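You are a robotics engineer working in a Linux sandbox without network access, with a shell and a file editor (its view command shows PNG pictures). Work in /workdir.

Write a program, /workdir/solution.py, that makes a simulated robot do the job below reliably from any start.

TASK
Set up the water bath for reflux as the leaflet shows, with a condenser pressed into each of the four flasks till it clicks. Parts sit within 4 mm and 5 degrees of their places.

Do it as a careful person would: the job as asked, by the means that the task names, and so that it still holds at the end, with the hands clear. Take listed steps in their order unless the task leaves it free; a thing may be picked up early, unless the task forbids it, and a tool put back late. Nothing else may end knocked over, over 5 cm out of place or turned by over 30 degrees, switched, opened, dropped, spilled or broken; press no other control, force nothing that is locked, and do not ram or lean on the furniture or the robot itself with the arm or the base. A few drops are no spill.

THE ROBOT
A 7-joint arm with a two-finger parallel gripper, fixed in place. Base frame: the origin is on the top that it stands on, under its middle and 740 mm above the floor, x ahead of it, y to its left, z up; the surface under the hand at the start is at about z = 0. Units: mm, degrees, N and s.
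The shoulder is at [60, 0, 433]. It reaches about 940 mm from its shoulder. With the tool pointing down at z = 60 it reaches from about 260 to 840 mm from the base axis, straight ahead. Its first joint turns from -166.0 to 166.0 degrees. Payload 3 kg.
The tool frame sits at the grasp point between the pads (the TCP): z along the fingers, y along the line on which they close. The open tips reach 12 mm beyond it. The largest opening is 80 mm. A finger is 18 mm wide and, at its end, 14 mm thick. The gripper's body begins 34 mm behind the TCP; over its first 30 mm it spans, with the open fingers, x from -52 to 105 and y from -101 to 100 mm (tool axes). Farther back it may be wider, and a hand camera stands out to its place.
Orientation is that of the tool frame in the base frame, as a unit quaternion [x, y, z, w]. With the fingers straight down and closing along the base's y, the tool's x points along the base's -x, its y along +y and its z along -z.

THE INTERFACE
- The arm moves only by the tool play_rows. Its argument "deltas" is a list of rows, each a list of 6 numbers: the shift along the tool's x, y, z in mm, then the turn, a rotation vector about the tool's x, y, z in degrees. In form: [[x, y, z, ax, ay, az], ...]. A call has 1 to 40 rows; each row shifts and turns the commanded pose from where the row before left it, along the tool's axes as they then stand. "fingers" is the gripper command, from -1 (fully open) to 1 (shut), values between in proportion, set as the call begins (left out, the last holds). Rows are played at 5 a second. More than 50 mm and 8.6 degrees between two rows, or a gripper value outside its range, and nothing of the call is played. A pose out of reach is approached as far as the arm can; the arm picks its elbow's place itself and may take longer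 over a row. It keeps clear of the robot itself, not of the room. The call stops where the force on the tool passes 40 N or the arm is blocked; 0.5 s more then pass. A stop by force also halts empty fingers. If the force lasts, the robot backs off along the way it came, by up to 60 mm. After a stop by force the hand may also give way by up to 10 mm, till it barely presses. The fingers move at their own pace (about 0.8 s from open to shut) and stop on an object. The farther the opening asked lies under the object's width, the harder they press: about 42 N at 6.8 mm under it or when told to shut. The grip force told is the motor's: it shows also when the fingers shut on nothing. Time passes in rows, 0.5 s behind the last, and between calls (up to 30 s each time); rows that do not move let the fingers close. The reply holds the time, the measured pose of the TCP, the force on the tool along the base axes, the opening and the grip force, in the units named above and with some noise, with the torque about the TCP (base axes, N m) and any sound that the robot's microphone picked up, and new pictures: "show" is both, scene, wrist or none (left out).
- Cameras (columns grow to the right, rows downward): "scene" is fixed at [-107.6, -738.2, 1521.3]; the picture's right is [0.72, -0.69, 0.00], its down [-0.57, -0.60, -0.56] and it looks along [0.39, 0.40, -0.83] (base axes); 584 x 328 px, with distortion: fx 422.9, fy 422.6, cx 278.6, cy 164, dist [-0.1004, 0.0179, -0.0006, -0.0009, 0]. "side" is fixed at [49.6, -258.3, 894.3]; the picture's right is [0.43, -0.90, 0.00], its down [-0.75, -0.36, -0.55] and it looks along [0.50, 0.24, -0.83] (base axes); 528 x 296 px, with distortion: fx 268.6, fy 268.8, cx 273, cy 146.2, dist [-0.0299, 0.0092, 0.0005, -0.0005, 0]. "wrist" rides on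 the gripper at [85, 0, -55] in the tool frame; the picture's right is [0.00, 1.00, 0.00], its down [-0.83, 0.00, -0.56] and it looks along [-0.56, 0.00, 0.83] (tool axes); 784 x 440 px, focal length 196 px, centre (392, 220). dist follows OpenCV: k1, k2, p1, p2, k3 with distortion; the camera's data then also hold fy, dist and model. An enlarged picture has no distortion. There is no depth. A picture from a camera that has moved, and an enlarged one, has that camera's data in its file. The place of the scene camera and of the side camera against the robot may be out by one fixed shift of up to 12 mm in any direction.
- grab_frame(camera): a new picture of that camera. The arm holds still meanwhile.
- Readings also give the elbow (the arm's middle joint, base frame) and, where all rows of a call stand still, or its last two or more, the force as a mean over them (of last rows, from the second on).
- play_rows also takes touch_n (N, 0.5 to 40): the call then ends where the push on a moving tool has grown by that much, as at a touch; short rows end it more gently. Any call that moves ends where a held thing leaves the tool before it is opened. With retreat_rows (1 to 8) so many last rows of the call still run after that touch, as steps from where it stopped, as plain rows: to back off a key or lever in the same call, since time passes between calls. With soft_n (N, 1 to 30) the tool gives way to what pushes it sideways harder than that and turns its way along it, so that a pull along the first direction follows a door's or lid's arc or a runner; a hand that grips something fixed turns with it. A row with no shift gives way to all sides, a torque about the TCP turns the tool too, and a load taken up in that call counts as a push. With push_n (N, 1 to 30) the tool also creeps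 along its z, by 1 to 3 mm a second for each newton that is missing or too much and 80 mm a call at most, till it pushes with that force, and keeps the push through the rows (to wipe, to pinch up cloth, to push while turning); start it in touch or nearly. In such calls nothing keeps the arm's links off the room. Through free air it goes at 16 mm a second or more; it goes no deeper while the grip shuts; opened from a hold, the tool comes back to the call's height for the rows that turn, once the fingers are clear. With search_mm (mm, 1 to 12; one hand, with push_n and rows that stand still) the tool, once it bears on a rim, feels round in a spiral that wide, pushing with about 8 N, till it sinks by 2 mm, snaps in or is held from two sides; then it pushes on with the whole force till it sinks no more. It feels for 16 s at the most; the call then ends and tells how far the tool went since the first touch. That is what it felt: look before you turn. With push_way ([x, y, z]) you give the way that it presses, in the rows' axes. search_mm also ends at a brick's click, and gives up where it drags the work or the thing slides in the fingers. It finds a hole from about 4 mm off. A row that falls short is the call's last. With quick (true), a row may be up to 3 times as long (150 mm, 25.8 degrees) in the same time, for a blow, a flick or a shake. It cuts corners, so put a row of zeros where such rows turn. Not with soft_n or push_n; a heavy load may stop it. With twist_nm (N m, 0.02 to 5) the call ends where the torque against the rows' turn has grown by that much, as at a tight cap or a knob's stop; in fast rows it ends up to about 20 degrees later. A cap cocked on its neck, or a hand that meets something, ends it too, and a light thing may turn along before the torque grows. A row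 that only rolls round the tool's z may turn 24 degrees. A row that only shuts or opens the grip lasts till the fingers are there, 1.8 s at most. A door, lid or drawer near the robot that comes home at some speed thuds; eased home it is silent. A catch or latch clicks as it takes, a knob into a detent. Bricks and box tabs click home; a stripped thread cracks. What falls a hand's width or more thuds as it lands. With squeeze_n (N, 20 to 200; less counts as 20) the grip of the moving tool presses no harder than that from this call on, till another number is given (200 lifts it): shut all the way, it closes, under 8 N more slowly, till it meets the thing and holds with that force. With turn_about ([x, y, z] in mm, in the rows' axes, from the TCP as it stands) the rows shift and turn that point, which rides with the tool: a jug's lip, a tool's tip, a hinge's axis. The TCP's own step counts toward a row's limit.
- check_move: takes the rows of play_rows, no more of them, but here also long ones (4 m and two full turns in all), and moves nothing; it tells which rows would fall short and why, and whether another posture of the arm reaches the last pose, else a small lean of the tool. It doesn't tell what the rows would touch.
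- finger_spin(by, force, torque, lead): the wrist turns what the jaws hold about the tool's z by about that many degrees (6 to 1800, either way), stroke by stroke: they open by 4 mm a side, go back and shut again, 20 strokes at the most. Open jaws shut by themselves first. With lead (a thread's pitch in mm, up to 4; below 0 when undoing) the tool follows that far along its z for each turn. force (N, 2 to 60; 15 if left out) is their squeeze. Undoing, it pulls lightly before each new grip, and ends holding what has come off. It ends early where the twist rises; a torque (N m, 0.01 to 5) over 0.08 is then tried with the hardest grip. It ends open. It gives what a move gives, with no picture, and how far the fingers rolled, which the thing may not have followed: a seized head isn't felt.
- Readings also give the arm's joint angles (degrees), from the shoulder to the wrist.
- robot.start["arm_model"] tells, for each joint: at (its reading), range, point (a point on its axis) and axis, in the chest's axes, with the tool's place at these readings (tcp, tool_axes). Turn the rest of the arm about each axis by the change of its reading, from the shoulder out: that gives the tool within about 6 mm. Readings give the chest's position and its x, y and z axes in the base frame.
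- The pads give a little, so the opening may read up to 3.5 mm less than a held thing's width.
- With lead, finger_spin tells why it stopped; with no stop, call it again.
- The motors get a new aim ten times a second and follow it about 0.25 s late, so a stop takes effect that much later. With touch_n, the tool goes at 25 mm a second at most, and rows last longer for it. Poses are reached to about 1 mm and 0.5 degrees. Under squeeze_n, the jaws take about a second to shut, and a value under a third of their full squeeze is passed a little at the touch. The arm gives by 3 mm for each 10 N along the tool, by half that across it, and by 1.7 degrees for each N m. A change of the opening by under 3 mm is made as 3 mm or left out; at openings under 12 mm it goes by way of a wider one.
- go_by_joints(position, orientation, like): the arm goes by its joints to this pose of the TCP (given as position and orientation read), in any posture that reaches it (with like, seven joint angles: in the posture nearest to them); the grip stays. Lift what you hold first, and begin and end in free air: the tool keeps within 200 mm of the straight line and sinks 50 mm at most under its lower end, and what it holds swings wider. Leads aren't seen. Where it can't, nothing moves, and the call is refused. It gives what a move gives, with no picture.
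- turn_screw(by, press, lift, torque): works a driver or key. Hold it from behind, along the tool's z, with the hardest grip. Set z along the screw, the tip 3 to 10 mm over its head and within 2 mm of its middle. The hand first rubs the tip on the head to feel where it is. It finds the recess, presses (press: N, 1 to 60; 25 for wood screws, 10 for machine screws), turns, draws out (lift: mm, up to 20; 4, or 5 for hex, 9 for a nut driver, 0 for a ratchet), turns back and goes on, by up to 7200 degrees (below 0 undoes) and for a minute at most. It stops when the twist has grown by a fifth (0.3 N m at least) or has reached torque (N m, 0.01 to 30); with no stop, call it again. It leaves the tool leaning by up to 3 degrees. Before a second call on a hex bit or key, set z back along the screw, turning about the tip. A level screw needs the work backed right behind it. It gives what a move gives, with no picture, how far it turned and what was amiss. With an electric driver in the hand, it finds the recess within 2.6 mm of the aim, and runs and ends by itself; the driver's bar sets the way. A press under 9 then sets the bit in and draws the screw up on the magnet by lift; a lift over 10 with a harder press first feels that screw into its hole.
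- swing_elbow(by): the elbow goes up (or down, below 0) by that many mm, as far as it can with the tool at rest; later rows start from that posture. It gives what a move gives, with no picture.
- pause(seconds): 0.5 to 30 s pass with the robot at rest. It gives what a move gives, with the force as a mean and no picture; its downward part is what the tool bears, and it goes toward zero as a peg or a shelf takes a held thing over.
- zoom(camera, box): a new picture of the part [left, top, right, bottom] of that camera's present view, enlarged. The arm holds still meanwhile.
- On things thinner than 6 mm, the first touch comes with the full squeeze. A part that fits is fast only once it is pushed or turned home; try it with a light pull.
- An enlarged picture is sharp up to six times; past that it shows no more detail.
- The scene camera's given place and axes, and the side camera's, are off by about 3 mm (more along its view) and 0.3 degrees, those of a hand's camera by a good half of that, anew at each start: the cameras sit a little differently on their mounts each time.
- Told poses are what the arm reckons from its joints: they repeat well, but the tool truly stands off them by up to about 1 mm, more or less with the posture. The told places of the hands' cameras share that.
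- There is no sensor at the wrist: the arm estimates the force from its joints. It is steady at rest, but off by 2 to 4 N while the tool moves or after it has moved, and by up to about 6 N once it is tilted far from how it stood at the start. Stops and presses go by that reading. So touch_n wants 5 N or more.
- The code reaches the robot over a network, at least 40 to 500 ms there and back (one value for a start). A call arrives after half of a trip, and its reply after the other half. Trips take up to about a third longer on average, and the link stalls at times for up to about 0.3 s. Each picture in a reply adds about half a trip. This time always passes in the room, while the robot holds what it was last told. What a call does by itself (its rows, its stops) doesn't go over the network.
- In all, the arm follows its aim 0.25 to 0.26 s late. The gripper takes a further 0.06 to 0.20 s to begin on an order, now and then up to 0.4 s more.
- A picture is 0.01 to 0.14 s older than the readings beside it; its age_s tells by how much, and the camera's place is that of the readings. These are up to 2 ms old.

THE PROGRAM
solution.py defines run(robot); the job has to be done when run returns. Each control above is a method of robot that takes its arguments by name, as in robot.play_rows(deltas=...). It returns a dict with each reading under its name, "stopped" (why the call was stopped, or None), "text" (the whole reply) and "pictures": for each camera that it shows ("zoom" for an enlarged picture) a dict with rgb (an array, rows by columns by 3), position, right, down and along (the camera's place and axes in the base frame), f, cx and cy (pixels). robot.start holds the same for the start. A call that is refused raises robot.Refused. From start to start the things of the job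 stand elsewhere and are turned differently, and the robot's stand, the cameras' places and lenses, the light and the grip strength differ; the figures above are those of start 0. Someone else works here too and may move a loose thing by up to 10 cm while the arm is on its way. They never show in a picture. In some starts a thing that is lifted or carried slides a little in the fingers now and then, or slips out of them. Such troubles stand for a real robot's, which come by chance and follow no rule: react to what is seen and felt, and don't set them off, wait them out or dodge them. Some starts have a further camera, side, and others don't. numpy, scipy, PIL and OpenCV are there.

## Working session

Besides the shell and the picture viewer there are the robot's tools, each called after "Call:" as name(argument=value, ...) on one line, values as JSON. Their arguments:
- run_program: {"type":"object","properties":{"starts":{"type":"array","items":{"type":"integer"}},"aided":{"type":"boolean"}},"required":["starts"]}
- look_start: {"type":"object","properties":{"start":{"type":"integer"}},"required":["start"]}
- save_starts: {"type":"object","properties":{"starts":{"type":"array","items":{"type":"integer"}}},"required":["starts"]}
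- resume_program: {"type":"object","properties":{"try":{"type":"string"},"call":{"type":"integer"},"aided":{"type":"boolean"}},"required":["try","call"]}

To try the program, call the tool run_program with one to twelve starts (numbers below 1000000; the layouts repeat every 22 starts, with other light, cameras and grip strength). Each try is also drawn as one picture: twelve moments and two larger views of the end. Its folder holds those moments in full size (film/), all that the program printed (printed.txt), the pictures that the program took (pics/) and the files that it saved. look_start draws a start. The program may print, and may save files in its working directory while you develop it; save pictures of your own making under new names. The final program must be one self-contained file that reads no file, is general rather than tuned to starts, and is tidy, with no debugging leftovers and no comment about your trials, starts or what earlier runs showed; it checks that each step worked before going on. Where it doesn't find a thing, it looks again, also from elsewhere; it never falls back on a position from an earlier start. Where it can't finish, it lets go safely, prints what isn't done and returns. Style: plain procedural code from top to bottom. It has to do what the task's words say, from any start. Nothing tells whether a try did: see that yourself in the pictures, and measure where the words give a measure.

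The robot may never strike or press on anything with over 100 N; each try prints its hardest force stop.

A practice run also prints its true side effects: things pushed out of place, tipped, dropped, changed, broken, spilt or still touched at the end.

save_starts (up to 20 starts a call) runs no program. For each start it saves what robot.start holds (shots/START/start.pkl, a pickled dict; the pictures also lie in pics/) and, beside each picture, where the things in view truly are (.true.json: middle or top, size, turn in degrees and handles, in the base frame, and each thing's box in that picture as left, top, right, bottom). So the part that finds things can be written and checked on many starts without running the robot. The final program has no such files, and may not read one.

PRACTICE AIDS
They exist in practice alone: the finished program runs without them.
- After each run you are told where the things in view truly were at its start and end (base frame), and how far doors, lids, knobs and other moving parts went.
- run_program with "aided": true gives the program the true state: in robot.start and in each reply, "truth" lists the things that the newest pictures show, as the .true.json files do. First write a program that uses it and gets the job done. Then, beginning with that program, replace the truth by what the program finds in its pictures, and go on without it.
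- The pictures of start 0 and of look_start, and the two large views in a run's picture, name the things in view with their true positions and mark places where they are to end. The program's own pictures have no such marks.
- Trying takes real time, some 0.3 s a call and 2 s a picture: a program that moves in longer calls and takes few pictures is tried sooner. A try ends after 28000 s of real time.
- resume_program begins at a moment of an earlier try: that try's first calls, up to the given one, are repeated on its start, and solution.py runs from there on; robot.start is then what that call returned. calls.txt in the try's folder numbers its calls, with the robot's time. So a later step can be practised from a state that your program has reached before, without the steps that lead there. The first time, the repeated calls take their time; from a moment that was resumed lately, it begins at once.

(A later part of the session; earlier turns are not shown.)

```bash
cd /workdir; cat dev/p3_arm.py dev/p3b_plan.py dev/p4_move.py
```

```text
# ---------------------------------------------------------------- the arm and what is in its way

SHOULDER = np.array([60.0, 0.0, 433.0])
LINKS = [(0, 333, 0), (0, 0, -90), (0, 316, 90), (82.5, 0, 90), (-82.5, 384, -90), (0, 0, 90), (88, 0, 90)]
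JOINT_SIGN = np.array([1, 1, 1, -1, 1, -1, 1])
JOINT_ZERO = np.array([0, 0, 0, 0, 0, 180, 45])
JOINT_LOW = np.array([-160, -95, -160, 31, -158, -29, -204])
JOINT_HIGH = np.array([160, 97, 160, 171, 158, 170, 114])
# Balls round the forearm and the wrist: the link, the middle in its frame, the radius.
ARM_BALLS = np.array([
    (3, 0, 0, 30, 62), (3, -82, 90, 0, 60), (4, 0, 0, -220, 62), (4, 0, 55, -170, 46), (4, 0, 80, -110, 34),
    (4, 0, 88, -55, 36), (4, 0, 0, 0, 57), (4, 0, 40, 0, 54), (4, 0, 80, 0, 53), (5, 44, 10, 0, 52),
    (5, 88, 0, 0, 50), (5, 88, 35, 0, 50), (6, 0, 0, 75, 47), (6, 40, 40, 82, 32), (6, 58, 58, 82, 28)], float)
# The bench and the robot's stand, in the form of SOLIDS: plate, pedestal, foot, column and pole.
STAND = [(0, 0, 2000, 2000, -50, 0), (-25, 38, 177, 170, 68, 100), (0, 0, 112, None, 0, 68),
         (5, 0, 105, 98, 100, 240), (60, 0, 76, None, 100, 500), (-150, 150, 35, None, 100, 1500)]


def link_frames(joints):
    """The frames of the seven links and of the tool, for an array of postures."""
    angles = joints * JOINT_SIGN + JOINT_ZERO
    frames = [level_frame(60, 0, 100)]
    for i, (a, d, twist) in enumerate(LINKS):
        fixed = frame([a, 0, 0], turn(0, twist)) @ level_frame(0, 0, d)
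        frames.append(frames[-1] @ fixed @ frame(np.zeros((len(joints), 3)), turn(2, angles[:, i])))
    return np.stack(frames[1:] + [frames[-1] @ level_frame(0, 0, 207, 135)], 1)


def solve_joints(joints, tools, rounds):
    """Moves each posture, as little as may be, till the tool is at its frame; tells which got there."""
    joints = np.clip(joints, JOINT_LOW, JOINT_HIGH).astype(float)
    for left in range(rounds, -1, -1):
        frames = link_frames(joints)
        tool = frames[:, 7]
        twist = Rotation.from_matrix(tools[:, :3, :3] @ np.swapaxes(tool[:, :3, :3], 1, 2)).as_rotvec()
        error = np.c_[tools[:, :3, 3] - tool[:, :3, 3], 200 * twist]
        there = np.linalg.norm(error, axis=1) < 0.7
        if not left or there.all():
            return joints, there
        axes = frames[:, :7, :3, 2] * JOINT_SIGN[:, None]
        slopes = np.concatenate([np.cross(axes, tool[:, None, :3, 3] - frames[:, :7, :3, 3]), 200 * axes], -1)
        for _ in range(2):
            pull = np.linalg.solve(np.swapaxes(slopes, 1, 2) @ slopes + 40 * np.eye(6), error[..., None])
            step = np.degrees(slopes @ pull)[..., 0]
            slopes = slopes * ~(((joints >= JOINT_HIGH) & (step > 0)) | ((joints <= JOINT_LOW) & (step < 0)))[..., None]
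        step *= np.minimum(1, 20 / (np.abs(step).max(1, keepdims=True) + 1e-9))
        joints = np.clip(joints + step, JOINT_LOW, JOINT_HIGH)


def bearing(points):
    """The direction of points from the shoulder."""
    return np.degrees(np.arctan2(points[..., 1], points[..., 0] - SHOULDER[0]))


def radius_of(points):
    return np.hypot(points[..., 0] - SHOULDER[0], points[..., 1])


def yaws_at(point, step):
    """The yaws that the wrist can take at a point."""
    return bearing(np.asarray(point, float)) + np.arange(-105, 196, step)


def postures(poses, swing=0.0):
    """Postures with the elbow up, swung to one side by about `swing`; and which poses they reach."""
    seeds = np.zeros((len(poses), 7))
    far = np.clip((radius_of(poses) - 300) / 550, 0, 1)
    seeds[:, 0] = bearing(poses) - 0.6 * swing * (1 - far)
    seeds[:, 1] = 5 + 55 * far
    seeds[:, 2] = swing
    seeds[:, 3] = 145 - 75 * far
    seeds[:, 4] = -swing * far
    seeds[:, 5] = 35
    seeds[:, 6] = bearing(poses) - poses[:, 3]
    return solve_joints(seeds, tool_frame(poses), 30)


def strain(joints):
    """A cost for postures that are twisted or near the ends of the joints."""
    room = np.minimum(joints - JOINT_LOW, JOINT_HIGH - joints)
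    return (np.maximum(1 - room / [15, 12, 15, 18, 30, 15, 20], 0) ** 2).sum(1) * 14 + np.abs(joints[:, [2, 4]]).sum(1) * 0.06


def block_points(x, y, z, pitch=9.0):
    """Points on the faces of a block, given by its ranges."""
    ticks = [np.linspace(a, b, int(np.ceil(abs(b - a) / pitch)) + 1) for a, b in (x, y, z)]
    points = np.stack(np.meshgrid(*ticks), -1).reshape(-1, 3)
    return points[np.isclose(points[..., None], np.array([x, y, z], float)).any((1, 2))]


def hand_points(gap):
    """Points on the hand, in the tool's frame: body, side box, camera with its bracket, fingers."""
    body = block_points((-1, 1), (-102, 102), (-34, -100))
    body = np.vstack([body, block_points((-0.5, 0.5), (-102, 102), (-34, -34))])
    body[:, 0] *= np.interp(-body[:, 2], [34, 100], [20, 32])
    camera = carry_points(CAMERA_IN_TOOL, block_points((-14, 14), (-14, 14), (-25, 0)))
    blocks = [body, block_points((-53, -31), (-16, 16), (-43, -80)), camera, block_points((30, 75), (-7, 7), (-70, -92), 14)]
    for s in (-1, 1):
        blocks.append(block_points((-9, 9), (s * gap / 2, s * (gap / 2 + 14)), (12, -8)))
        blocks.append(block_points((-10, 10), (s * (gap / 2 + 6), s * (gap / 2 + 26)), (-17, -34)))
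    return np.vstack(blocks)


def part_points(kind):
    """Points on a part, in its own frame."""
    points = []
    for x, y, a, b, foot, top in SOLIDS[kind]:
        if b is None:
            points += [heading(np.arange(0, 360, 30.0)) * a + [x, y, z] for z in np.linspace(foot, top, int((top - foot) / 15) + 2)]
        else:
            points.append(block_points((x - a, x + a), (y - b, y + b), (foot, top), 12.0))
    return np.vstack(points)


def solids_of(things, stand=True):
    """The solids of some things, as (frame, solid)."""
    solids = [(np.eye(4), solid) for solid in STAND] if stand else []
    return solids + [(thing["place"], solid) for thing in things for solid in SOLIDS[thing["kind"]]]


def clearance(points, solids, radii=0.0, enough=40.0):
    """For each set of points or balls (sets x points x 3), its least distance to the solids."""
    flat = points.reshape(-1, 3)
    radii = np.broadcast_to(radii, points.shape[:2]).ravel()
    least = np.full(len(flat), enough)
    low = flat[:, 2] - radii
    for place, (x, y, a, b, foot, top) in solids:
        middle = place[:3, 3] + place[:3, :3] @ [x, y, (foot + top) / 2]
        size = np.hypot(a, b or 0) + (top - foot) / 2 * abs(1 - place[2, 2] ** 2) ** 0.5 + enough + radii.max()
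        near = np.flatnonzero(low < middle[2] + (top - foot) / 2 + a * abs(1 - place[2, 2] ** 2) ** 0.5 + enough)
        near = near[(np.abs(flat[near, :2] - middle[:2]) < size).all(1)]
        local = np.abs((flat[near] - middle) @ place[:3, :3])
        if b is None:
            out = np.c_[np.hypot(local[:, 0], local[:, 1]) - a, local[:, 2] - (top - foot) / 2]
        else:
            out = local - [a, b, (top - foot) / 2]
        distance = np.linalg.norm(np.maximum(out, 0), axis=1) + np.minimum(out.max(1), 0)
        least[near] = np.minimum(least[near], distance - radii[near])
    return least.reshape(points.shape[:2]).min(1)


def hand_clearance(poses, gap, solids):
    return clearance(carry_points(tool_frame(poses), hand_points(gap)), solids)


def arm_clearance(joints, solids):
    frames = link_frames(joints)[:, ARM_BALLS[:, 0].astype(int)]
    middles = (frames[..., :3, :3] @ ARM_BALLS[:, 1:4, None])[..., 0] + frames[..., :3, 3]
    return clearance(middles, solids, ARM_BALLS[:, 4])


def along(waypoints, step, turn_step):
    """Poses along straight legs between waypoints, without the first."""
    poses = []
    for a, b in zip(waypoints, waypoints[1:]):
        a, b = np.asarray(a, float), np.asarray(b, float)
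        n = int(max(np.linalg.norm(b[:3] - a[:3]) / step, np.linalg.norm(b[3:] - a[3:]) / turn_step)) + 1
        poses.append(np.linspace(a, b, n + 1)[1:])
    return np.vstack(poses)


def follow(joints, waypoints):
    """The postures that the arm takes along a way, or None where it cannot follow."""
    taken = [np.asarray(joints, float)]
    for pose in along(waypoints, 40, 12):
        solved, there = solve_joints(taken[-1][None], tool_frame(pose[None]), 8)
        if not there[0] or np.abs(solved[0] - taken[-1]).max() > 35:
            return None
        taken.append(solved[0])
    return np.array(taken)


def raised(pose, by):
    return np.asarray(pose, float) + [0, 0, by, 0, 0]


def at_height(pose, z):
    return np.r_[pose[:2], z, pose[3:]]


# ---------------------------------------------------------------- planning a part's way

HIGH = 385.0                                 # the fingers clear everything from this height on
PAD = 3.0                                    # the pads' middle lies this far beyond the tool's origin
STANDOFF = 60.0                              # a part is looked at from this far over its grip
# For each kind: its width where it is held, the jaws' opening round it, the heights at which it
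# can be held (the best first), the lift that frees it, the height over its place at which it is
# looked at in the hand, and the height at which it first meets what it fits into.
HOLD = {"rack": dict(width=16, gap=44, heights=(62, 66), free=10, hover=100, entry=78),
        "flask": dict(width=28, gap=54, heights=(93, 97), free=10, hover=95, entry=10),
        "cover": dict(width=20, gap=44, heights=(26, 30), free=10, hover=60, entry=7),
        "ring": dict(width=44, gap=62, heights=(20, 23), free=10, hover=56, entry=38),
        "thermometer": dict(width=7, gap=26, heights=(162, 169, 176), free=62, hover=70, entry=52),
        "condenser": dict(width=18, gap=38, heights=(158, 164), free=36, hover=45, entry=26)}


def grip_poses(place, grips):
    """The hand's poses on an upright part. A grip is (yaw, tilt, the height of the pads on the
    part, how far they stop short of its axis)."""
    yaws, tilts, heights, short = np.asarray(grips, float).T
    poses = np.c_[place[:3, 3] - (short * np.sign(tilts))[:, None] * heading(yaws), yaws, tilts]
    poses[:, 2] += heights
    poses[:, :3] -= PAD * tool_frame(poses)[:, :3, 2]
    return poses


def rate(kind, place, grips, solids):
    """The costs of grips on a part at a place, endless where they cannot be had, and their postures."""
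    poses, gap = grip_poses(place, grips), HOLD[kind]["gap"]
    cost, best, room = np.full(len(poses), np.inf), np.zeros((len(poses), 7)), np.full(len(poses), np.nan)
    for swing in (0, 35, -35):
        left = np.flatnonzero(~(room < -1.5))
        if not len(left):
            break
        joints, there = postures(poses[left], swing)
        left, joints = left[there], joints[there]
        new = left[np.isnan(room[left])]
        if len(new):
            own = hand_clearance(poses[new], gap, [(place, solid) for solid in SOLIDS[kind]])
            room[new] = np.where(own > 0.8, hand_clearance(poses[new], gap, solids), -np.inf)
        if len(left):
            least = np.minimum(room[left], arm_clearance(joints, solids) - 3)
            price = np.where(least >= -1.5, strain(joints) + 160 / np.maximum(least + 3, 1), np.inf)
            better = price < cost[left]
            cost[left[better]], best[left[better]] = price[better], joints[better]
    return cost, best


def room_at(poses, points, solids):
    """The clearance of points that ride with the tool, for each pose."""
    return clearance(carry_points(tool_frame(poses), points), solids)


def passable(joints, way, points, solids, margin):
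    """Whether the arm can follow a way with room to spare."""
    if room_at(along(way, 12, 5), points, solids).min() < margin:
        return False
    taken = follow(joints, way)
    return taken is not None and arm_clearance(taken, solids).min() > min(margin, arm_clearance(taken[:1], solids)[0] - 2)


def climb(pose, joints, points, solids):
    """Ever higher ways from a pose, each with its last posture: straight up, or aside where that is barred."""
    around = [np.array((x, y, 0)) for x in (-1, 0, 1) for y in (-1, 0, 1) if x or y]
    steps = around + [2 * step + (0, 0, 2) for step in around + [np.zeros(3, int)]]
    spin = turn(2, bearing(pose))
    room = min(room_at(pose[None], points, solids)[0], arm_clearance(joints[None], solids)[0])
    queue, seen, top = [(0.0, [pose], joints, np.zeros(3, int), room)], set(), -np.inf
    for _ in range(120):
        if not queue or top > 500:
            return
        queue.sort(key=lambda entry: -entry[0])
        cost, way, joints, cell, room = queue.pop()
        if way[-1][2] > top:
            top = way[-1][2]
            yield way, joints
        new = np.array([step for step in steps if tuple(cell + step) not in seen])
        if not len(new):
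            continue
        seen.update(tuple(cell + step) for step in new)
        poses = way[-1] + np.c_[10 * new @ spin.T, np.zeros((len(new), 2))]
        solved, there = solve_joints(np.tile(joints, (len(new), 1)), tool_frame(poses), 8)
        rooms = np.min([room_at(poses, points, solids), room_at((poses + way[-1]) / 2, points, solids),
                        arm_clearance(solved, solids)], 0)
        for i in np.flatnonzero(there & (rooms > min(7, room - 1.5)) & (np.abs(solved - joints).max(1) < 20)):
            straight = len(way) > 1 and np.allclose(np.cross(way[-1][:3] - way[-2][:3], poses[i, :3] - way[-1][:3]), 0)
            queue.append((cost + 0.5 * np.hypot(*new[i, :2]) - new[i, 2] + 4 / max(rooms[i], 4),
                          way[:len(way) - straight] + [poses[i]], solved[i], cell + new[i], max(room, rooms[i])))


def way_in(kind, pose, joints, solids):
    """The open hand's way from on high down to over a grip, and the posture that it starts from."""
    points, over = hand_points(HOLD[kind]["gap"]), raised(pose, STANDOFF)
    if passable(joints, [pose, over], points, solids, min(8, room_at(pose[None], points, solids)[0] - 1.5)):
        for way, top in climb(over, follow(joints, [pose, over])[-1], points, solids):
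            if way[-1][2] >= HIGH:
                return way[::-1], top
    return None, None


def way_across(kind, place, start, end, joints, solids):
    """The lowest way on which a part gets from its place to over the hand's pose `end`."""
    hold = HOLD[kind]
    points = np.vstack([hand_points(hold["width"]), carry_points(np.linalg.inv(tool_frame(start)) @ place, part_points(kind))])
    clear, over = raised(start, hold["free"]), raised(end, hold["hover"])
    taken = follow(joints, [start, clear])
    for way, top in climb(clear, taken[-1], points, solids) if taken is not None else ():
        cross = [at_height(over, max(way[-1][2], over[2])), over]
        if passable(top, way[-1:] + cross[:1], points, solids, 12) and room_at(along(cross, 12, 5), points, solids).min() > 5:
            return way + cross
    return None


def pairings(part, goal, tilt, solids):
    """The grips of one tilt that serve both at a part's place and at a goal, as (cost, grip at
    the place, grip at the goal, posture at the place)."""
    kind, place = part["kind"], part["place"]
    heights = HOLD[kind]["heights"]
    yaws = yaws_at(place[:3, 3], 15 if tilt < 15 else 6)
    grips = np.stack(np.meshgrid(yaws, sorted({tilt, -tilt}), heights, (0, 5) if tilt > 15 else 0, indexing="ij"), -1).reshape(-1, 4)
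    take, joints = rate(kind, place, grips, solids)
    take += 0.5 * tilt + 6 * np.searchsorted(heights, grips[:, 2]) + grips[:, 3]
    if kind in ROUND:
        swivel, turning = wrap(bearing(goal[:3, 3]) - bearing(place[:3, 3])), 0.03 * np.abs(yaws[:, None] - yaws)
    else:
        swivel, turning = wrap(yaw_of(goal) - yaw_of(place), 180 if kind == "rack" else 360), np.where(np.eye(len(yaws)), 0, np.inf)
    ends = grips + [swivel, 0, 0, 0]
    put = np.full(len(ends), np.inf)
    needed = np.tile(np.isfinite(take).reshape(len(yaws), -1).any(0), len(yaws))
    if needed.any():
        put[needed] = rate(kind, goal, ends[needed], solids)[0]
    total = put.reshape(1, len(yaws), -1) + turning[..., None]
    cost = take + total.min(1).ravel()
    end_yaws = (yaws + swivel)[total.argmin(1).ravel()]
    return [(cost[i], grips[i], np.r_[end_yaws[i], grips[i, 1:]], joints[i]) for i in np.flatnonzero(np.isfinite(cost))]


def plans(things, part, goal):
    """Ways to take a part to a goal, the best first."""
    kind = part["kind"]
    solids = solids_of([thing for thing in things if thing is not part])
    options = []
    for tilt in (0, 7, 14, 19, 23, 27, 30, 33, 37, 41, 46, 51, np.inf):
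        options.sort(key=lambda option: -option[0])
        for _ in range(3 if tilt < np.inf else 10):
            if not options or options[-1][0] > 0.5 * tilt + 32:
                break
            cost, grip, end_grip, joints = options.pop()
            start, end = grip_poses(part["place"], [grip])[0], grip_poses(goal, [end_grip])[0]
            down, top = way_in(kind, start, joints, solids)
            across = down and way_across(kind, part["place"], start, end, joints, solids)
            if across:
                yield {"grip": grip, "down": down, "joints": top, "across": across, "cost": cost, "start": start}
        if tilt < np.inf:
            options += pairings(part, goal, tilt, solids)


# ---------------------------------------------------------------- moving and looking


class Trouble(Exception):
    """A step has not worked."""


def heed(job, reply):
    job["reply"] = reply
    job["tool"] = frame(reply["position"], Rotation.from_quat(reply["orientation"]).as_matrix())
    job["joints"] = np.array(reply["joint angles"], float)
    return reply


def true_pose(job):
    """The pose that the hand is at, with its yaw counted as the wrist has turned."""
    tool = job["tool"]
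    yaw = np.degrees(np.arctan2(-tool[0, 1], tool[1, 1]))
    near = job["pose"][3] if "pose" in job else bearing(tool[:3, 3]) - job["joints"][6]
    return np.r_[tool[:3, 3], near + wrap(yaw - near), np.degrees(np.arctan2(tool[:3, 2] @ heading(yaw), -tool[2, 2]))]


def rows_along(start, poses):
    frames = [start] + list(tool_frame(poses))
    steps = [np.linalg.inv(a) @ b for a, b in zip(frames, frames[1:])]
    return [np.r_[s[:3, 3], Rotation.from_matrix(s[:3, :3]).as_rotvec(degrees=True)].tolist() for s in steps]


def travel(job, waypoints, speed=200.0, **options):
    """Moves the hand through waypoints. Returns why it was stopped, or None."""
    poses = along([job["pose"]] + list(waypoints), speed / 5, min(7.5, speed / 16))
    for first in range(0, len(poses), 40):
        batch = poses[first:first + 40]
        reply = heed(job, job["robot"].play_rows(deltas=rows_along(job["aim"], batch), **options))
        job["pose"], job["aim"] = batch[-1], tool_frame(batch[-1])
        if reply["stopped"] or np.linalg.norm(job["tool"][:3, 3] - batch[-1, :3]) > 12:
            job["pose"], job["aim"] = true_pose(job), job["tool"]
            return reply["stopped"] or "the arm fell short"
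    return None


def glide(job, waypoints, speed=200.0, **options):
    """Moves the hand through free air and lets it come to rest."""
    stopped = travel(job, list(waypoints) + [waypoints[-1]], speed, **options)
    if stopped:
        raise Trouble(stopped)


def set_jaws(job, gap):
    travel(job, [job["pose"]], fingers=1 - gap / 40)


def in_reach(job, waypoints):
    rows = rows_along(job["aim"], along([job["pose"]] + list(waypoints), 200, 45))
    text = job["robot"].check_move(deltas=rows[:40])["text"]
    note(job, "check", text=text if "every row is in reach" not in text else None)
    return "every row is in reach" in text


def swing_to(job, pose, joints):
    """Goes from one high pose to another by the joints."""
    tool = tool_frame(pose)
    try:
        reply = heed(job, job["robot"].go_by_joints(position=tool[:3, 3].tolist(), like=np.asarray(joints).tolist(),
                                                    orientation=Rotation.from_matrix(tool[:3, :3]).as_quat().tolist()))
    except job["robot"].Refused as why:
        raise Trouble(str(why))
    job["pose"], job["aim"] = np.array(pose, float), tool
    if reply["stopped"]:
        job["pose"], job["aim"] = true_pose(job), job["tool"]
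        raise Trouble(reply["stopped"])


def snap(job, points=None, zoom=1.0):
    """A picture from the wrist camera: the whole view, or enlarged as far as shows the points."""
    if points is None:
        raw = job["robot"].grab_frame(camera="wrist")["pictures"]["wrist"]
    else:
        lens = job["lens"]
        pixels = project(dict(lens, camera=job["tool"] @ CAMERA_IN_TOOL @ job["mount"]), np.asarray(points, float))[0]
        whole = np.array(lens["hidden"].shape[::-1], float)
        low, high = np.clip(pixels.min(0) - 4, 0, whole), np.clip(pixels.max(0) + 4, 0, whole)
        half = whole / 2 * np.clip(((high - low) / whole).max(), 1 / 6, 0.95 / zoom)
        middle = np.clip((low + high) / 2, half, whole - half)
        raw = job["robot"].zoom(camera="wrist", box=np.r_[middle - half, middle + half].tolist())["pictures"]["zoom"]
    picture = develop(raw, job["white"], job["mount"], job["bloom"])
    hide_hand(picture, job["reply"]["finger_gap"])
    return picture


def patch(point, half):
    return box_corners(-half, half, -half, half, 0, 0) + point


def view(job, target, slant, yaw=None, height=HIGH):
    """Takes the camera to where it sees a point `slant` degrees from the vertical, looking
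    towards `yaw` if that is given and can be done."""
    yaws, tilts, slants = (a.ravel() for a in np.meshgrid(yaws_at(target, 15), [0, -12, -24, 12], slant + np.array([0, 10, 20, -12])))
    poses = np.c_[np.zeros((len(yaws), 2)), np.full(len(yaws), height), yaws, tilts]
    eyes = (tool_frame(poses) @ CAMERA_IN_TOOL)[:, :3, 3]
    back = (eyes[:, 2] - target[2]) * np.tan(np.radians(slants))
    poses[:, :2] = (target - back[:, None] * heading(yaws) - eyes)[:, :2]
    joints, there = postures(poses)
    cost = strain(joints) + np.abs(tilts) * 0.2 + np.abs(slants - slant) * 0.5
    cost += np.maximum(np.abs(slants - tilts - 22) - 14, 0)
    cost += np.abs(joints - job["joints"]).max(1) * 0.04 if yaw is None else np.abs(wrap(yaws - yaw)) * 0.5
    there &= hand_clearance(poses, 80, solids_of([])) > 20
    for i in np.flatnonzero(there)[np.argsort(cost[there])][:4]:
        try:
            swing_to(job, poses[i], joints[i])
            return heed(job, job["robot"].pause(seconds=0.5))
        except Trouble:
            continue
    raise Trouble("no place to look from is in reach")
```

```bash
cd /workdir; cat dev/p5_stock.py dev/p6_job.py dev/log.py
```

```text
# ---------------------------------------------------------------- knowing where things are

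LOOSE = {"holder": 1, "rack": 1, "cover": 1, "flask": 4, "ring": 4}       # what stands on the bench


def things_of(job, kind, done=None):
    return [thing for thing in job["things"] if thing["kind"] == kind and done in (None, thing["done"])]


def apart(a, b):
    """The level distance between two frames."""
    return np.linalg.norm(a[:2, 3] - b[:2, 3])


def behind_others(job, picture, *parts):
    """The picture, with all things but the given parts as what may hide them."""
    others = [thing for thing in job["things"] if thing["kind"] != "leaflet" and not any(thing is part for part in parts)]
    return dict(picture, solids=solids_of(others))


def find_bath(job):
    """Finds the bath, and from it how the wrist camera sits on its mount."""
    ahead = bearing(job["pose"])
    for side in (0, 45, -45, 90, -90, 135, -135):
        middle = SHOULDER * [1, 1, 0] + 520 * heading(ahead + side)
        try:
            view(job, middle, 15, ahead + side, 480)
            found = detect(snap(job), "bath", middle, 400)
            if found:
                return study_bath(job, found[0][1])
        except Trouble:
            continue
    raise Trouble("the bath was not found")


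def study_bath(job, bath):
    top = bath[:3, 3] + [0, 0, RIM]
    pictures = []
    for side in (0, 90, 180, 270):
        view(job, top, 30, yaw_of(bath) + side)
        pictures.append(snap(job, patch(top, 130)))
        if side in (0, 180):
            high = job["pose"]
            glide(job, [np.r_[top[:2], 270, high[3], -10]])
            pictures.append(snap(job, patch(top, 130)))
            glide(job, [high])
    mount, bloom, bath, agree = calibrate(pictures, bath)
    blue = label_side(pictures, bath)
    note(job, "bath", place=bath, agree=agree, blue=blue, mount=mount[:3, 3], bloom=bloom)
    if agree < 0.5 or abs(blue) < 0.02:
        raise Trouble("this is not the bath")
    job["mount"], job["bloom"] = mount, bloom
    job["bath"] = bath @ level_frame(0, 0, 0, 180 * (blue < 0))
    job["things"] += [{"kind": kind, "place": job["bath"], "done": True} for kind in ("bath", "leaflet")]


def follow_holder(job, holder):
    """Puts what stands in the holder at its slots."""
    if not things_of(job, "condenser"):
        job["things"] += [{"kind": kind, "slot": level_frame(x, 0, foot), "done": False} for kind, x, foot in SLOTS]
    for thing in job["things"]:
        if "slot" in thing:
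            thing["place"] = holder["place"] @ thing["slot"]


def is_vacant(job, kind, place):
    """Whether a part could stand at a place on the bench."""
    footprint = carry_points(place, part_points(kind) * [0.8, 0.8, 0] + [0, 0, 3])
    solids = solids_of([thing for thing in job["things"] if thing["kind"] != "leaflet"], stand=False)
    return clearance(footprint[None], solids)[0] > 0 and apart(place, job["bath"]) > 125


def take_stock(job, picture, centre, half):
    """Brings the list of things that wait on the bench up to date with a picture."""
    for thing in list(job["things"]):
        if thing["kind"] in LOOSE and not thing["done"] and np.abs(thing["place"][:2, 3] - centre[:2]).max() < half:
            place, score, shown = refine(behind_others(job, picture, thing), thing["kind"], thing["place"], 5)
            if shown > 0.6 and score > SEARCH[thing["kind"]][4]:
                thing["place"] = place
            elif shown > 0.8:
                job["things"] = [other for other in job["things"] if other is not thing]
    for kind, count in LOOSE.items():
        for score, place in detect(picture, kind, centre, half) if len(things_of(job, kind, True)) < count else ():
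            if (len(things_of(job, kind)) < count or score > 0.8) and is_vacant(job, kind, place):
                job["things"].append({"kind": kind, "place": place, "done": False})
    for holder in things_of(job, "holder")[-1:]:
        follow_holder(job, holder)
    note(job, "stock", centre=centre, half=half)


def look_at(job, point, slant=24):
    view(job, point, slant)
    take_stock(job, snap(job, patch(point, 220)), point, 240)


def look_round(job, slant=24):
    """Looks at the bench on all sides of the bath till every part is accounted for."""
    for point in carry_points(job["bath"], [(-260, 0, 0), (290, -40, 0), (0, -190, 0), (260, -200, 0), (260, 120, 0),
                                            (-240, -170, 0), (-240, 130, 0), (430, -60, 0), (-400, 0, 0)]):
        if all(len(things_of(job, kind)) >= count for kind, count in LOOSE.items()):
            return
        try:
            look_at(job, point, slant)
        except Trouble:
            continue


# ---------------------------------------------------------------- moving one part

def close_up(job, *parts):
    """An enlarged picture of some parts."""
    points = np.vstack([carry_points(part["place"], part_points(part["kind"])) for part in parts])
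    return behind_others(job, snap(job, points), *parts)


def approach(job, part, goal):
    """Brings the open hand over a part and looks at it from there. Returns the plan."""
    for plan in plans(job["things"], part, goal):
        note(job, "plan", grip=plan["grip"], cost=plan["cost"], want=plan["joints"])
        try:
            swing_to(job, plan["down"][0], plan["joints"])
        except Trouble:
            continue
        if in_reach(job, plan["down"][1:] + [plan["start"]] + plan["across"]):
            break
    else:
        raise Trouble("it is out of reach")
    glide(job, plan["down"][1:], fingers=1 - HOLD[part["kind"]]["gap"] / 40)
    place, score, shown = refine(close_up(job, part), part["kind"], part["place"], 5)
    note(job, "hover", part, place=place, score=score, shown=shown)
    if score < 0.25 or apart(place, part["place"]) > 7:
        raise Trouble("it is not where it was")
    if part["kind"] not in ROUND:
        plan["grip"] = plan["grip"] + [wrap(yaw_of(place) - yaw_of(part["place"])), 0, 0, 0]
    part["place"] = place
    return plan


def take(job, part, plan):
    """Grips a part. Returns its frame in the tool's frame."""
    width = HOLD[part["kind"]]["width"]
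    pose = grip_poses(part["place"], [plan["grip"]])[0]
    glide(job, [raised(pose, STANDOFF), raised(pose, 35)], 100)
    pose[:3] += job["aim"][:3, 3] - job["tool"][:3, 3]
    glide(job, [pose], 25, touch_n=8)
    hold = np.linalg.inv(job["tool"]) @ part["place"]
    set_jaws(job, 0)
    note(job, "grip", part, place=job["tool"] @ hold)
    if not width - 5 < job["reply"]["finger_gap"] < width + 4:
        raise Trouble("the jaws have not closed on it")
    hold[1, 3] -= (hold @ [0, 0, plan["grip"][2], 1])[1]
    return hold


def look_in_hand(job, part, hold, height):
    """Measures how a part sits in the hand, which holds it at `height`."""
    part["place"] = job["tool"] @ hold
    if part["kind"] in ROUND:
        part["place"] = part["place"] @ level_frame(0, 0, 0, job["pose"][3] - yaw_of(part["place"]))
    slack = [2, 0.5, 2, 0.4, 2, 0] if part["kind"] in ROUND else [2, 2, 2, 2, 2, 3]
    place, score, shown = fit(close_up(job, part), part["kind"], part["place"], slack, 6, height)
    note(job, "hand", part, place=place, score=score, shown=shown, height=height)
    return hold if TRUST_GRIP else np.linalg.inv(job["tool"]) @ place


def pose_for(job, kind, hold, goal):
    """The pose at which the part in the hand stands upright at its goal."""
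    now, pose = job["tool"] @ hold, job["pose"].copy()
    pose[4] += np.degrees(np.arctan2(now[:3, 2] @ heading(pose[3]), now[2, 2]))
    if kind not in ROUND:
        pose[3] += wrap(yaw_of(goal) - yaw_of(now), 180)
    pose[:3] += goal[:3, 3] - (tool_frame(pose) @ np.linalg.inv(job["aim"]) @ now)[:3, 3]
    return pose


def lower(job, part, hold, goal, height):
    """Lowers the part in the hand into its place."""
    kind = part["kind"]
    over = job["pose"]
    for _ in range(3):
        hold = look_in_hand(job, part, hold, height)
        pose = pose_for(job, kind, hold, goal)
        glide(job, [at_height(pose, job["pose"][2]), raised(pose, HOLD[kind]["entry"] + 12)], 80)
        pose = pose_for(job, kind, hold, goal)
        note(job, "entry", part, place=job["tool"] @ hold, goal=goal, shoot=True)
        stopped = (travel(job, [raised(pose, HOLD[kind]["entry"] + 8), raised(pose, 6)], 20, touch_n=6)
                   or travel(job, [raised(pose, -8)], 8, touch_n=6))
        part["place"] = job["tool"] @ hold
        note(job, "down", part, place=part["place"], goal=goal, text=stopped, shoot=True)
        if part["place"][2, 3] - goal[2, 3] < (12 if kind == "condenser" else 5):
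            return
        glide(job, [at_height(job["pose"], over[2])], 60)
    raise Trouble("it does not go into its place")


def press_home(job, part):
    way = job["aim"][:3, :3].T @ [0, 0, -1]
    reply = heed(job, job["robot"].play_rows(deltas=[[0] * 6] * 15, push_n=30, push_way=way.tolist()))
    job["pose"], job["aim"] = true_pose(job), job["tool"]
    note(job, "press", part, shoot=True)


def let_go(job, kind):
    set_jaws(job, HOLD[kind]["gap"])
    glide(job, [raised(job["pose"], STANDOFF)], 80)


def rise(job):
    """Takes the hand up to where it clears everything."""
    if job["pose"][2] < HIGH:
        points, solids = hand_points(job["reply"]["finger_gap"]), solids_of(job["things"])
        ways = (way for way, _ in climb(job["pose"], job["joints"], points, solids) if way[-1][2] >= HIGH)
        glide(job, next(ways, [at_height(job["pose"], HIGH)]))


def move_part(job, part, goal):
    plan = approach(job, part, goal)
    hold = take(job, part, plan)
    shift = np.r_[job["pose"][:2] - plan["start"][:2], 0, job["pose"][3] - plan["start"][3], 0]
    way = [pose + shift for pose in plan["across"][:-2]] + plan["across"][-2:]
    glide(job, way[:1], 50)
    glide(job, way[1:], 150)
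    lower(job, part, hold, goal, plan["grip"][2])
    if part["kind"] == "condenser":
        press_home(job, part)
    part["done"] = True
    part.pop("slot", None)
    let_go(job, part["kind"])
    part["place"] = level_frame(*part["place"][:2, 3], goal[2, 3], yaw_of(part["place"]))
    place, score, shown = refine(close_up(job, part), part["kind"], part["place"], 5)
    note(job, "after", part, place=place, score=score, shown=shown, goal=goal)
    if score > 0.4 and part["kind"] not in ROUND:
        part["place"] = place


def install(job, kind, goal):
    """Takes the handiest waiting part of a kind to a goal."""
    for attempt in range(4):
        try:
            rise(job)
            look_round(job, 24 + 6 * attempt)
            for _ in range(2):
                parts = sorted(things_of(job, kind, False), key=lambda part: abs(radius_of(part["place"][:3, 3]) - 520))
                if not parts:
                    raise Trouble("none was found")
                if not _:
                    look_at(job, parts[0]["place"][:3, 3] * [1, 1, 0])
            move_part(job, parts[0], goal)
            return parts[0]
        except Trouble as trouble:
            note(job, "TROUBLE", text=str(trouble))
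            let_go(job, kind)
    raise Trouble(f"a {kind} is not in place")


def set_up(job):
    seats = sorted(SEATS, key=lambda seat: -radius_of(carry_points(job["bath"], [(*seat, 0)])[0]))
    for kind, spots, foot in (("rack", [(0, 0)], 26), ("flask", seats, 30), ("cover", [(0, 0)], 99),
                              ("ring", seats, 103.5), ("thermometer", [PORT], 56), ("condenser", seats, 114)):
        for spot in spots[len(things_of(job, kind, True)):]:
            install(job, kind, job["bath"] @ level_frame(*spot, foot))


def run(robot):
    first = robot.start["pictures"]["wrist"]
    job = {"robot": robot, "mount": np.eye(4), "bloom": 0.6, "white": white_of(first["rgb"]), "things": []}
    job["lens"] = develop(first, job["white"])
    heed(job, robot.start)
    job["pose"], job["aim"] = true_pose(job), job["tool"]
    try:
        glide(job, [at_height(job["pose"], HIGH)])
        find_bath(job)
        set_up(job)
    except Trouble as trouble:
        print("Not done:", trouble)
    rise(job)


# ---- development only
import pickle, time, traceback
TRUST_GRIP = True
NAMES = {'condenser': 'air condenser', 'cover': 'bath cover', 'thermometer': 'bath thermometer', 'ring': 'cover ring', 'rack': 'flask rack', 'flask': 'reflux flask', 'holder': 'condenser holder'}
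LOG = []
OUT = open('log.txt', 'w')
STATE = None


class Spy:
    def __init__(self, robot):
        self.robot, self.start, self.Refused, self.truth, self.raw, self.n = robot, robot.start, robot.Refused, None, None, 0

    def __getattr__(self, name):
        def call(**kw):
            r = getattr(self.robot, name)(**kw)
            self.n += 1
            if r.get('pictures'):
                self.truth = r.get('truth')
                self.raw = dict(list(r['pictures'].values())[0])
            if r.get('stopped') and 'as much as was asked' not in r['stopped']:
                print('   stop:', self.n, name, r['stopped'][:250], file=OUT)
            for line in r['text'].split('\n'):
                if 'sound' in line.lower() or 'heard' in line.lower():
                    print('   ', self.n, line[:150], file=OUT)
            return r
        return call


def note(job, label, part=None, shoot=False, **info):
    spy = job['robot']
    if label == 'check' and info['text'] is None:
        return
    if shoot and (spy.truth or spy.start.get('truth')) is not None:
        p = part['place'] if 'place' not in info else info['place']
        snap(job, carry_points(p, part_points(part['kind']) * [1.3, 1.3, 1] - [0, 0, 15]))
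    s = '%3d %4.0fs %s' % (spy.n, job['reply']['time'], label)
    truth = spy.truth['things'] if isinstance(spy.truth, dict) else spy.truth
    if part is not None:
        s += ' ' + part['kind']
        top = SOLIDS[part['kind']][-1][5] / 2
        mid = (info.get('place', part['place']) @ [0, 0, top, 1])[:3]
        near = [t for t in truth or [] if t['name'] == NAMES[part['kind']]]
        if near:
            t = min(near, key=lambda t: np.linalg.norm(mid - t['centre']))
            s += ' true%s tilt%s err%s' % (np.round(t['centre']).astype(int).tolist(), t['tilt'], (mid - t['centre']).round(1).tolist())
            if part['kind'] not in ROUND:
                s += ' yawerr %.1f' % wrap(yaw_of(info.get('place', part['place'])) - t['yaw'], 180)
        if 'place' in info:
            s += ' lean %.1f' % lean_of(info['place'])
            if label in ('hand', 'hover', 'after'):
                s += ' moved%s' % (mid - (part['place'] @ [0, 0, top, 1])[:3]).round(1).tolist()
        if 'goal' in info:
            s += ' togoal%s' % (info['place'][:3, 3] - info['goal'][:3, 3]).round(1).tolist()
        if label in ('grip', 'down', 'press', 'entry'):
            s += ' gap %.1f F%s lag%s' % (job['reply']['finger_gap'], np.round(job['reply']['contact_force'], 0).tolist(), (job['tool'][:3, 3] - job['aim'][:3, 3]).round(1).tolist())
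    elif label == 'stock':
        s += ' ' + ' '.join('%s%d' % (k[:2], len(things_of(job, k, False))) for k in LOOSE)
    elif 'place' in info:
        s += ' %s %.2f' % (info['place'][:3, 3].round(1).tolist(), yaw_of(info['place']))
    for k, v in info.items():
        if k not in ('place', 'goal', 'centre', 'half', 'height') and v is not None:
            s += ' %s=%s' % (k, ('TOUCH' if 'as much as was asked' in v else v) if isinstance(v, str) else np.round(np.asarray(v, float), 2 if np.size(v) < 4 else 0).tolist())
    print(s, file=OUT, flush=True)
    if label == 'TROUBLE':
        print(s[:110])
    raw = dict(spy.raw or {})
    if label in ('hover', 'hand', 'after', 'stock') or shoot:
        raw['rgb'] = cv2.imencode('.png', raw['rgb'][..., ::-1])[1]
    else:
        raw = None
    LOG.append(dict({k: v for k, v in info.items() if k not in ("mount", "bloom")}, label=label, n=spy.n, raw=raw, truth=truth, part=part and dict(part), things=[dict(t) for t in job['things']], reply={k: v for k, v in job['reply'].items() if k != 'pictures'},
                    **{k: job[k] for k in ('tool', 'aim', 'pose', 'mount', 'bloom', 'white', 'joints')}))


plain_run = run


def run(robot):
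    try:
        if STATE:
            job = dict(pickle.loads(bytes.fromhex(STATE)), robot=Spy(robot))
            job['robot'].n = job['n']
            job['lens']['hidden'] = np.zeros((440, 784), np.uint8)
            heed(job, robot.start)
            set_up(job)
            rise(job)
        else:
            plain_run(Spy(robot))
    except Exception:
        print(traceback.format_exc())
    pickle.dump(LOG, open('log.pkl', 'wb'))
```

```bash
cd /workdir; cat dev/summary.txt | head -80; cat dev/show.py dev/full.py dev/state.py dev/vt.py
```

```text
exec(open('/workdir/dev/vt.py').read())
# show.py run size cols n n n ...   (log entries by call number)
L={e['n']:e for e in logs(sys.argv[1]) if e['raw']}
ims=[]
for n in sys.argv[4:]:
    full=n.endswith('f'); e=L[int(n.rstrip('f'))]; p=lpic(e)
    p['solids']=solids_of([t for t in e['things'] if t['kind']!='leaflet' and not (t['kind']==e['part']['kind'] and np.allclose(t['place'],e['part']['place']))])
    ims.append(label(draw(p,e['part']['kind'],e.get('place',e['part']['place']),size=int(sys.argv[2])),f"{n} {e['label']} {e.get('score',0):.2f}"))
cv2.imwrite('/workdir/v/z.png',grid(ims,int(sys.argv[3])))
exec(open('/workdir/dev/vt.py').read())
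# full.py cols run:n run:n ...   whole logged pictures
ims=[]; cache={}
for a in sys.argv[2:]:
    r,n=a.split(':')
    if r not in cache: cache[r]={e['n']:e for e in logs(r) if e['raw']}
    e=cache[r][int(n)]
    ims.append(label(lpic(e)['bgr'],a+' '+e['label']))
cv2.imwrite('/workdir/v/z.png',grid(ims,int(sys.argv[1])))
exec(open('/workdir/dev/vt.py').read())
# state.py run n : embeds the job's state at log entry n into solution.py
e=[e for e in logs(sys.argv[1]) if e['n']==int(sys.argv[2])][-1]
job={k:e[k] for k in ('tool','aim','pose','mount','bloom','white','things','n')}
job['bath']=job['things'][0]['place']
lens=develop(raw(glob.glob('/workdir/runs/*_start'+sys.argv[1].split('start')[1]+'/pics/000_wrist.png')[0]),job['white']); del lens['layers'],lens['hidden']; job['lens']=lens
if len(sys.argv)>3: exec(sys.argv[3])
s=open('/workdir/solution.py').read().replace('STATE = None','STATE = %r'%pickle.dumps(job).hex()); open('/workdir/solution.py','w').write(s)
import json,glob,pickle,sys
exec(open('/workdir/dev/p1_base.py').read()); exec(open('/workdir/dev/p2_vision.py').read()); exec(open('/workdir/dev/p3_arm.py').read()); exec(open('/workdir/dev/p3b_plan.py').read())
np.set_printoptions(precision=2,suppress=True,linewidth=180)
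def raw(f):
    c=json.load(open(f[:-4]+'.json')); c['rgb']=cv2.imread(f)[...,::-1].copy(); return c
def pic(f,gap=80,mount=np.eye(4),bloom=0.7):
    d=f.rsplit('/',1)[0]
    p=develop(raw(f),white_of(raw(d+'/000_wrist.png')['rgb']),mount,bloom); hide_hand(p,gap); p['file']=f; return p
def draw(p,kind,place,crop=True,size=360,span=1.2,mask=False):
    im=cv2.imread(p['file']) if 'file' in p else p['bgr'].copy()
    if mask: im[p['hidden']>0]//=2
    e=find_edges(p,kind,place,span)
    if e is None: return np.zeros((size,size,3),np.uint8)
    px=project(p,carry_points(place,e['points']))[0]
    lo,hi=px.min(0),px.max(0); c=(lo+hi)/2; h=(hi-lo).max()*0.6+6; s=size/(2*h)
    M=np.array([[s,0,size/2-s*c[0]],[0,s,size/2-s*c[1]]])
    im=cv2.warpAffine(im,M,(size,size),flags=cv2.INTER_CUBIC)
    ok=agreement(p,place,e)
    for q,o in zip(px,ok):
        u=(M@[q[0],q[1],1]*16).astype(int); cv2.circle(im,(int(u[0]),int(u[1])),20,(0,255,0) if o>.5 else (0,0,255),-1,cv2.LINE_AA,4)
    return im
def grid(ims,cols):
    ims=list(ims)
    while len(ims)%cols: ims.append(ims[0]*0)
    return np.vstack([np.hstack(ims[i:i+cols]) for i in range(0,len(ims),cols)])
def label(im,t):
    cv2.putText(im,t,(3,13),0,0.45,(0,255,255),1,cv2.LINE_AA); return im
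def logs(d): return pickle.load(open(f'/workdir/runs/{d}/log.pkl','rb'))
def lpic(e):
    r=dict(e['raw']); bgr=cv2.imdecode(r['rgb'],1); r['rgb']=bgr[...,::-1]
    p=develop(r,e['white'],e['mount'],e['bloom']); hide_hand(p,e['reply']['finger_gap']); p['bgr']=bgr; return p
NAMES = {'condenser': 'air condenser', 'cover': 'bath cover', 'thermometer': 'bath thermometer', 'ring': 'cover ring', 'rack': 'flask rack', 'flask': 'reflux flask'}
def truths(e): 
    t=e['truth']; return (t['things'] if isinstance(t,dict) else t) or []
def middle(kind,place): return (place@[0,0,SOLIDS[kind][-1][5]/2,1])[:3]
def nearest(e,kind,place):
    c=[t for t in truths(e) if t['name']==NAMES[kind]]
    return min(c,key=lambda t:np.linalg.norm(middle(kind,place)-t['centre'])) if c else None
def others(e): return solids_of([t for t in e['things'] if t['kind']!='leaflet' and not (t['kind']==e['part']['kind'] and np.allclose(t['place'],e['part']['place']))])cat: dev/summary.txt: No such file or directory
```

```bash
cd /workdir; cat summary.txt | cut -c1-260 | head -60; ls runs
```

```text
===== 0 [438.2, 208.2, 343.7] [0.0, 1.0, 0.0, 0.0] [7.0, -13.7, 22.0, 146.9, 7.1, 46.1, 23.5] [-0.2, -0.1, 433.0]
   scene [-107.6 -738.2 1521.3] [ 0.3896  0.4042 -0.8275] 422.9 (328, 584, 3) [-0.1004  0.0179 -0.0006 -0.0009  0.    ]
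   wrist [353.6 209.  398.2] [ 5.629e-01 -3.000e-04 -8.265e-01] 195.8 (440, 784, 3) None
   side [  49.6 -258.3  894.3] [ 0.498   0.236  -0.8344] 268.6 (296, 528, 3) [-0.0299  0.0092  0.0005 -0.0005  0.    ]
      air condenser [((698, 191, 124), 157), ((744, 171, 124), 157), ((790, 151, 124), 157), ((836, 132, 124), 157)] [30.0, 30.0, 176.0]
      bath cover [((273, -43, 18), -2)] [214.0, 198.0, 36.0]
      bath thermometer [((886, 110, 101), 157)] [18.0, 18.0, 181.0]
      cover ring [((451, -82, 12), 177), ((552, -105, 12), 172), ((671, -117, 12), -178), ((798, -98, 12), 171)] [78.0, 78.0, 23.0]
      flask rack [((269, 175, 36), -2)] [192.0, 176.0, 72.0]
      leaflet [((496, 390, 133), 0)] [420.0, 193.0, 265.0]
      reflux flask [((705, 6, 55), -179), ((794, 8, 55), 169), ((904, -85, 55), -173), ((920, 4, 55), 175)] [64.0, 64.0, 110.0]
===== 1 [78.5, 411.9, 342.1] [0.0, 1.0, 0.0, 0.0] [66.4, -17.0, 21.5, 150.3, 8.6, 45.9, 81.0] [0.0, 0.1, 433.1]
   scene [1361.4  468.6  981.5] [-0.7417 -0.0745 -0.6666] 422.9 (328, 584, 3) [-0.1004  0.0179 -0.0006 -0.0009  0.    ]
   wrist [ -6.  411.3 396.8] [ 5.616e-01  2.000e-04 -8.274e-01] 195.8 (440, 784, 3) None
   side [ 215.9 -242.7  806.5] [ 0.1853  0.6195 -0.7628] 277.8 (296, 528, 3) [-0.0299  0.0092  0.0005 -0.0005  0.    ]
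      air condenser [((280, 625, 124), -155), ((325, 645, 124), -155), ((371, 666, 124), -155), ((416, 687, 124), -155)] [30.0, 30.0, 176.0]
      bath cover [((239, 156, 18), 47)] [214.0, 198.0, 36.0]
      bath thermometer [((466, 710, 101), -155)] [18.0, 18.0, 181.0]
      cover ring [((404, 248, 12), -141), ((464, 327, 12), -135), ((570, 401, 12), -134), ((638, 483, 12), -144)] [78.0, 78.0, 23.0]
      flask rack [((56, 318, 36), 51)] [192.0, 176.0, 72.0]
      leaflet [((86, 673, 133), 43)] [420.0, 193.0, 265.0]
      reflux flask [((456, 473, 55), -108), ((515, 586, 55), -99), ((614, 661, 55), -140), ((724, 564, 55), -145)] [64.0, 64.0, 110.0]
===== 2 [470.3, 249.6, 284.6] [0.001, 1.0, 0.0, 0.0] [31.0, 2.0, 0.4, 140.6, 0.0, 37.5, 31.4] [0.1, 0.1, 433.0]
   scene [  53.6 -301.5  894.4] [ 0.4868  0.2751 -0.8291] 304.5 (328, 584, 3) [-0.1004  0.0179 -0.0006 -0.0009  0.    ]
   wrist [384.4 250.1 339.2] [ 5.622e-01 -8.000e-04 -8.270e-01] 195.8 (440, 784, 3) None
   side [1179.8 -519.6 1164.1] [-0.4679  0.401  -0.7875] 386.7 (296, 528, 3) [-0.0299  0.0092  0.0005 -0.0005  0.    ]
      air condenser [((692, 162, 124), -161), ((739, 178, 124), -161), ((787, 195, 124), -161), ((834, 211, 124), -161)] [30.0, 30.0, 176.0]
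      bath cover [((267, -39, 18), 6)] [214.0, 198.0, 36.0]
      bath thermometer [((886, 230, 101), -161)] [18.0, 18.0, 181.0]
      cover ring [((447, -116, 12), -178), ((565, -100, 12), -177), ((676, -85, 12), -160), ((813, -104, 12), -164)] [78.0, 78.0, 23.0]
      flask rack [((308, 192, 36), 0)] [192.0, 176.0, 72.0]
      leaflet [((475, 415, 133), -2)] [420.0, 193.0, 265.0]
      reflux flask [((695, 24, 55), -179), ((782, 34, 55), 166), ((923, -109, 55), 168), ((928, 15, 55), -177)] [64.0, 64.0, 110.0]
===== 3 [521.5, 164.7, 381.8] [0.001, 1.0, 0.0, 0.0] [17.2, -6.4, 2.4, 133.8, 0.4, 52.7, 19.5] [0.0, -0.0, 433.2]
   scene [  24.  -309.7  872. ] [ 0.5096  0.2814 -0.8131] 310.2 (328, 584, 3) [-0.1004  0.0179 -0.0006 -0.0009  0.    ]
   wrist [435.7 164.5 436.7] [ 0.5608 -0.0009 -0.828 ] 195.8 (440, 784, 3) None
   side [1385.5 -716.3  827. ] [-0.6274  0.5711 -0.5293] 392.9 (296, 528, 3) [-0.0299  0.0092  0.0005 -0.0005  0.    ]
      air condenser [((727, 176, 124), 177), ((777, 174, 124), 177), ((827, 171, 124), 177), ((877, 169, 124), 177)] [30.0, 30.0, 176.0]
      bath cover [((259, -41, 18), -3)] [214.0, 198.0, 36.0]
      bath thermometer [((932, 166, 101), 177)] [18.0, 18.0, 181.0]
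      cover ring [((439, -84, 12), 156), ((562, -108, 12), -165), ((676, -67, 12), -169), ((804, -107, 12), -177)] [78.0, 78.0, 23.0]
      flask rack [((257, 181, 36), -8)] [192.0, 176.0, 72.0]
      leaflet [((456, 398, 133), -1)] [420.0, 193.0, 265.0]
      reflux flask [((691, 66, 55), -155), ((795, 18, 55), -164), ((887, 39, 55), -179), ((921, -84, 55), -165)] [64.0, 64.0, 110.0]
===== 4 [232.1, -325.1, 329.0] [0.0, 1.0, 0.0, 0.0] [-61.8, -22.5, -0.3, 158.8, -0.1, 43.7, -62.0] [0.0, 0.0, 433.0]
   scene [1164.9 -624.   705.9] [-0.6405  0.4459 -0.6253] 343.8 (328, 584, 3) [-0.1004  0.0179 -0.0006 -0.0009  0.    ]
   wrist [ 147.5 -324.7  383.6] [ 5.622e-01  8.000e-04 -8.270e-01] 195.8 (440, 784, 3) None
   side [1701.2 -942.4 1122.4] [-0.6846  0.4394 -0.5816] 392.9 (296, 528, 3) [-0.0299  0.0092  0.0005 -0.0005  0.    ]
      air condenser [((696, -61, 124), -175), ((746, -57, 124), -175), ((795, -52, 124), -175), ((845, -48, 124), -175)] [30.0, 30.0, 176.0]
      bath cover [((216, -252, 18), -2)] [214.0, 198.0, 36.0]
      bath thermometer [((900, -43, 101), -175)] [18.0, 18.0, 181.0]
      cover ring [((437, -296, 12), 155), ((571, -271, 12), -176), ((681, -311, 12), -173), ((793, -309, 12), 176)] [78.0, 78.0, 23.0]
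      flask rack [((308, -34, 36), 1)] [192.0, 176.0, 72.0]
      reflux flask [((676, -176, 55), 170), ((783, -164, 55), -169), ((892, -295, 55), -159), ((900, -184, 55), -177)] [64.0, 64.0, 110.0]
===== 5 [484.6, 103.2, 345.8] [0.001, 1.0, 0.0, 0.0] [12.1, -12.0, 1.6, 145.8, 0.5, 46.2, 13.4] [0.1, -0.1, 433.0]
   scene [1054.1 -341.9  879.9] [-0.5407  0.3139 -0.7805] 309.4 (328, 584, 3) [-0.1004  0.0179 -0.0006 -0.0009  0.    ]
   wrist [399.1 102.4 400.3] [ 5.612e-01  2.000e-04 -8.277e-01] 195.8 (440, 784, 3) None
   side [  48.7 -372.7  879.6] [ 0.4726  0.3523 -0.8078] 287.0 (296, 528, 3) [-0.0299  0.0092  0.0005 -0.0005  0.    ]
      air condenser [((668, 197, 124), 161), ((715, 180, 124), 161), ((762, 164, 124), 161), ((810, 148, 124), 161)] [30.0, 30.0, 176.0]
      bath cover [((236, -30, 18), 0)] [214.0, 198.0, 36.0]
003_start0
004_start0
005_start10
006_start27
007_start10
008_start10
009_start1
009_start11
009_start13
009_start17
009_start4
009_start5
010_start5
011_start5
012_start5
013_start5
014_start22
014_start23
014_start32
014_start33
014_start35
014_start40
```

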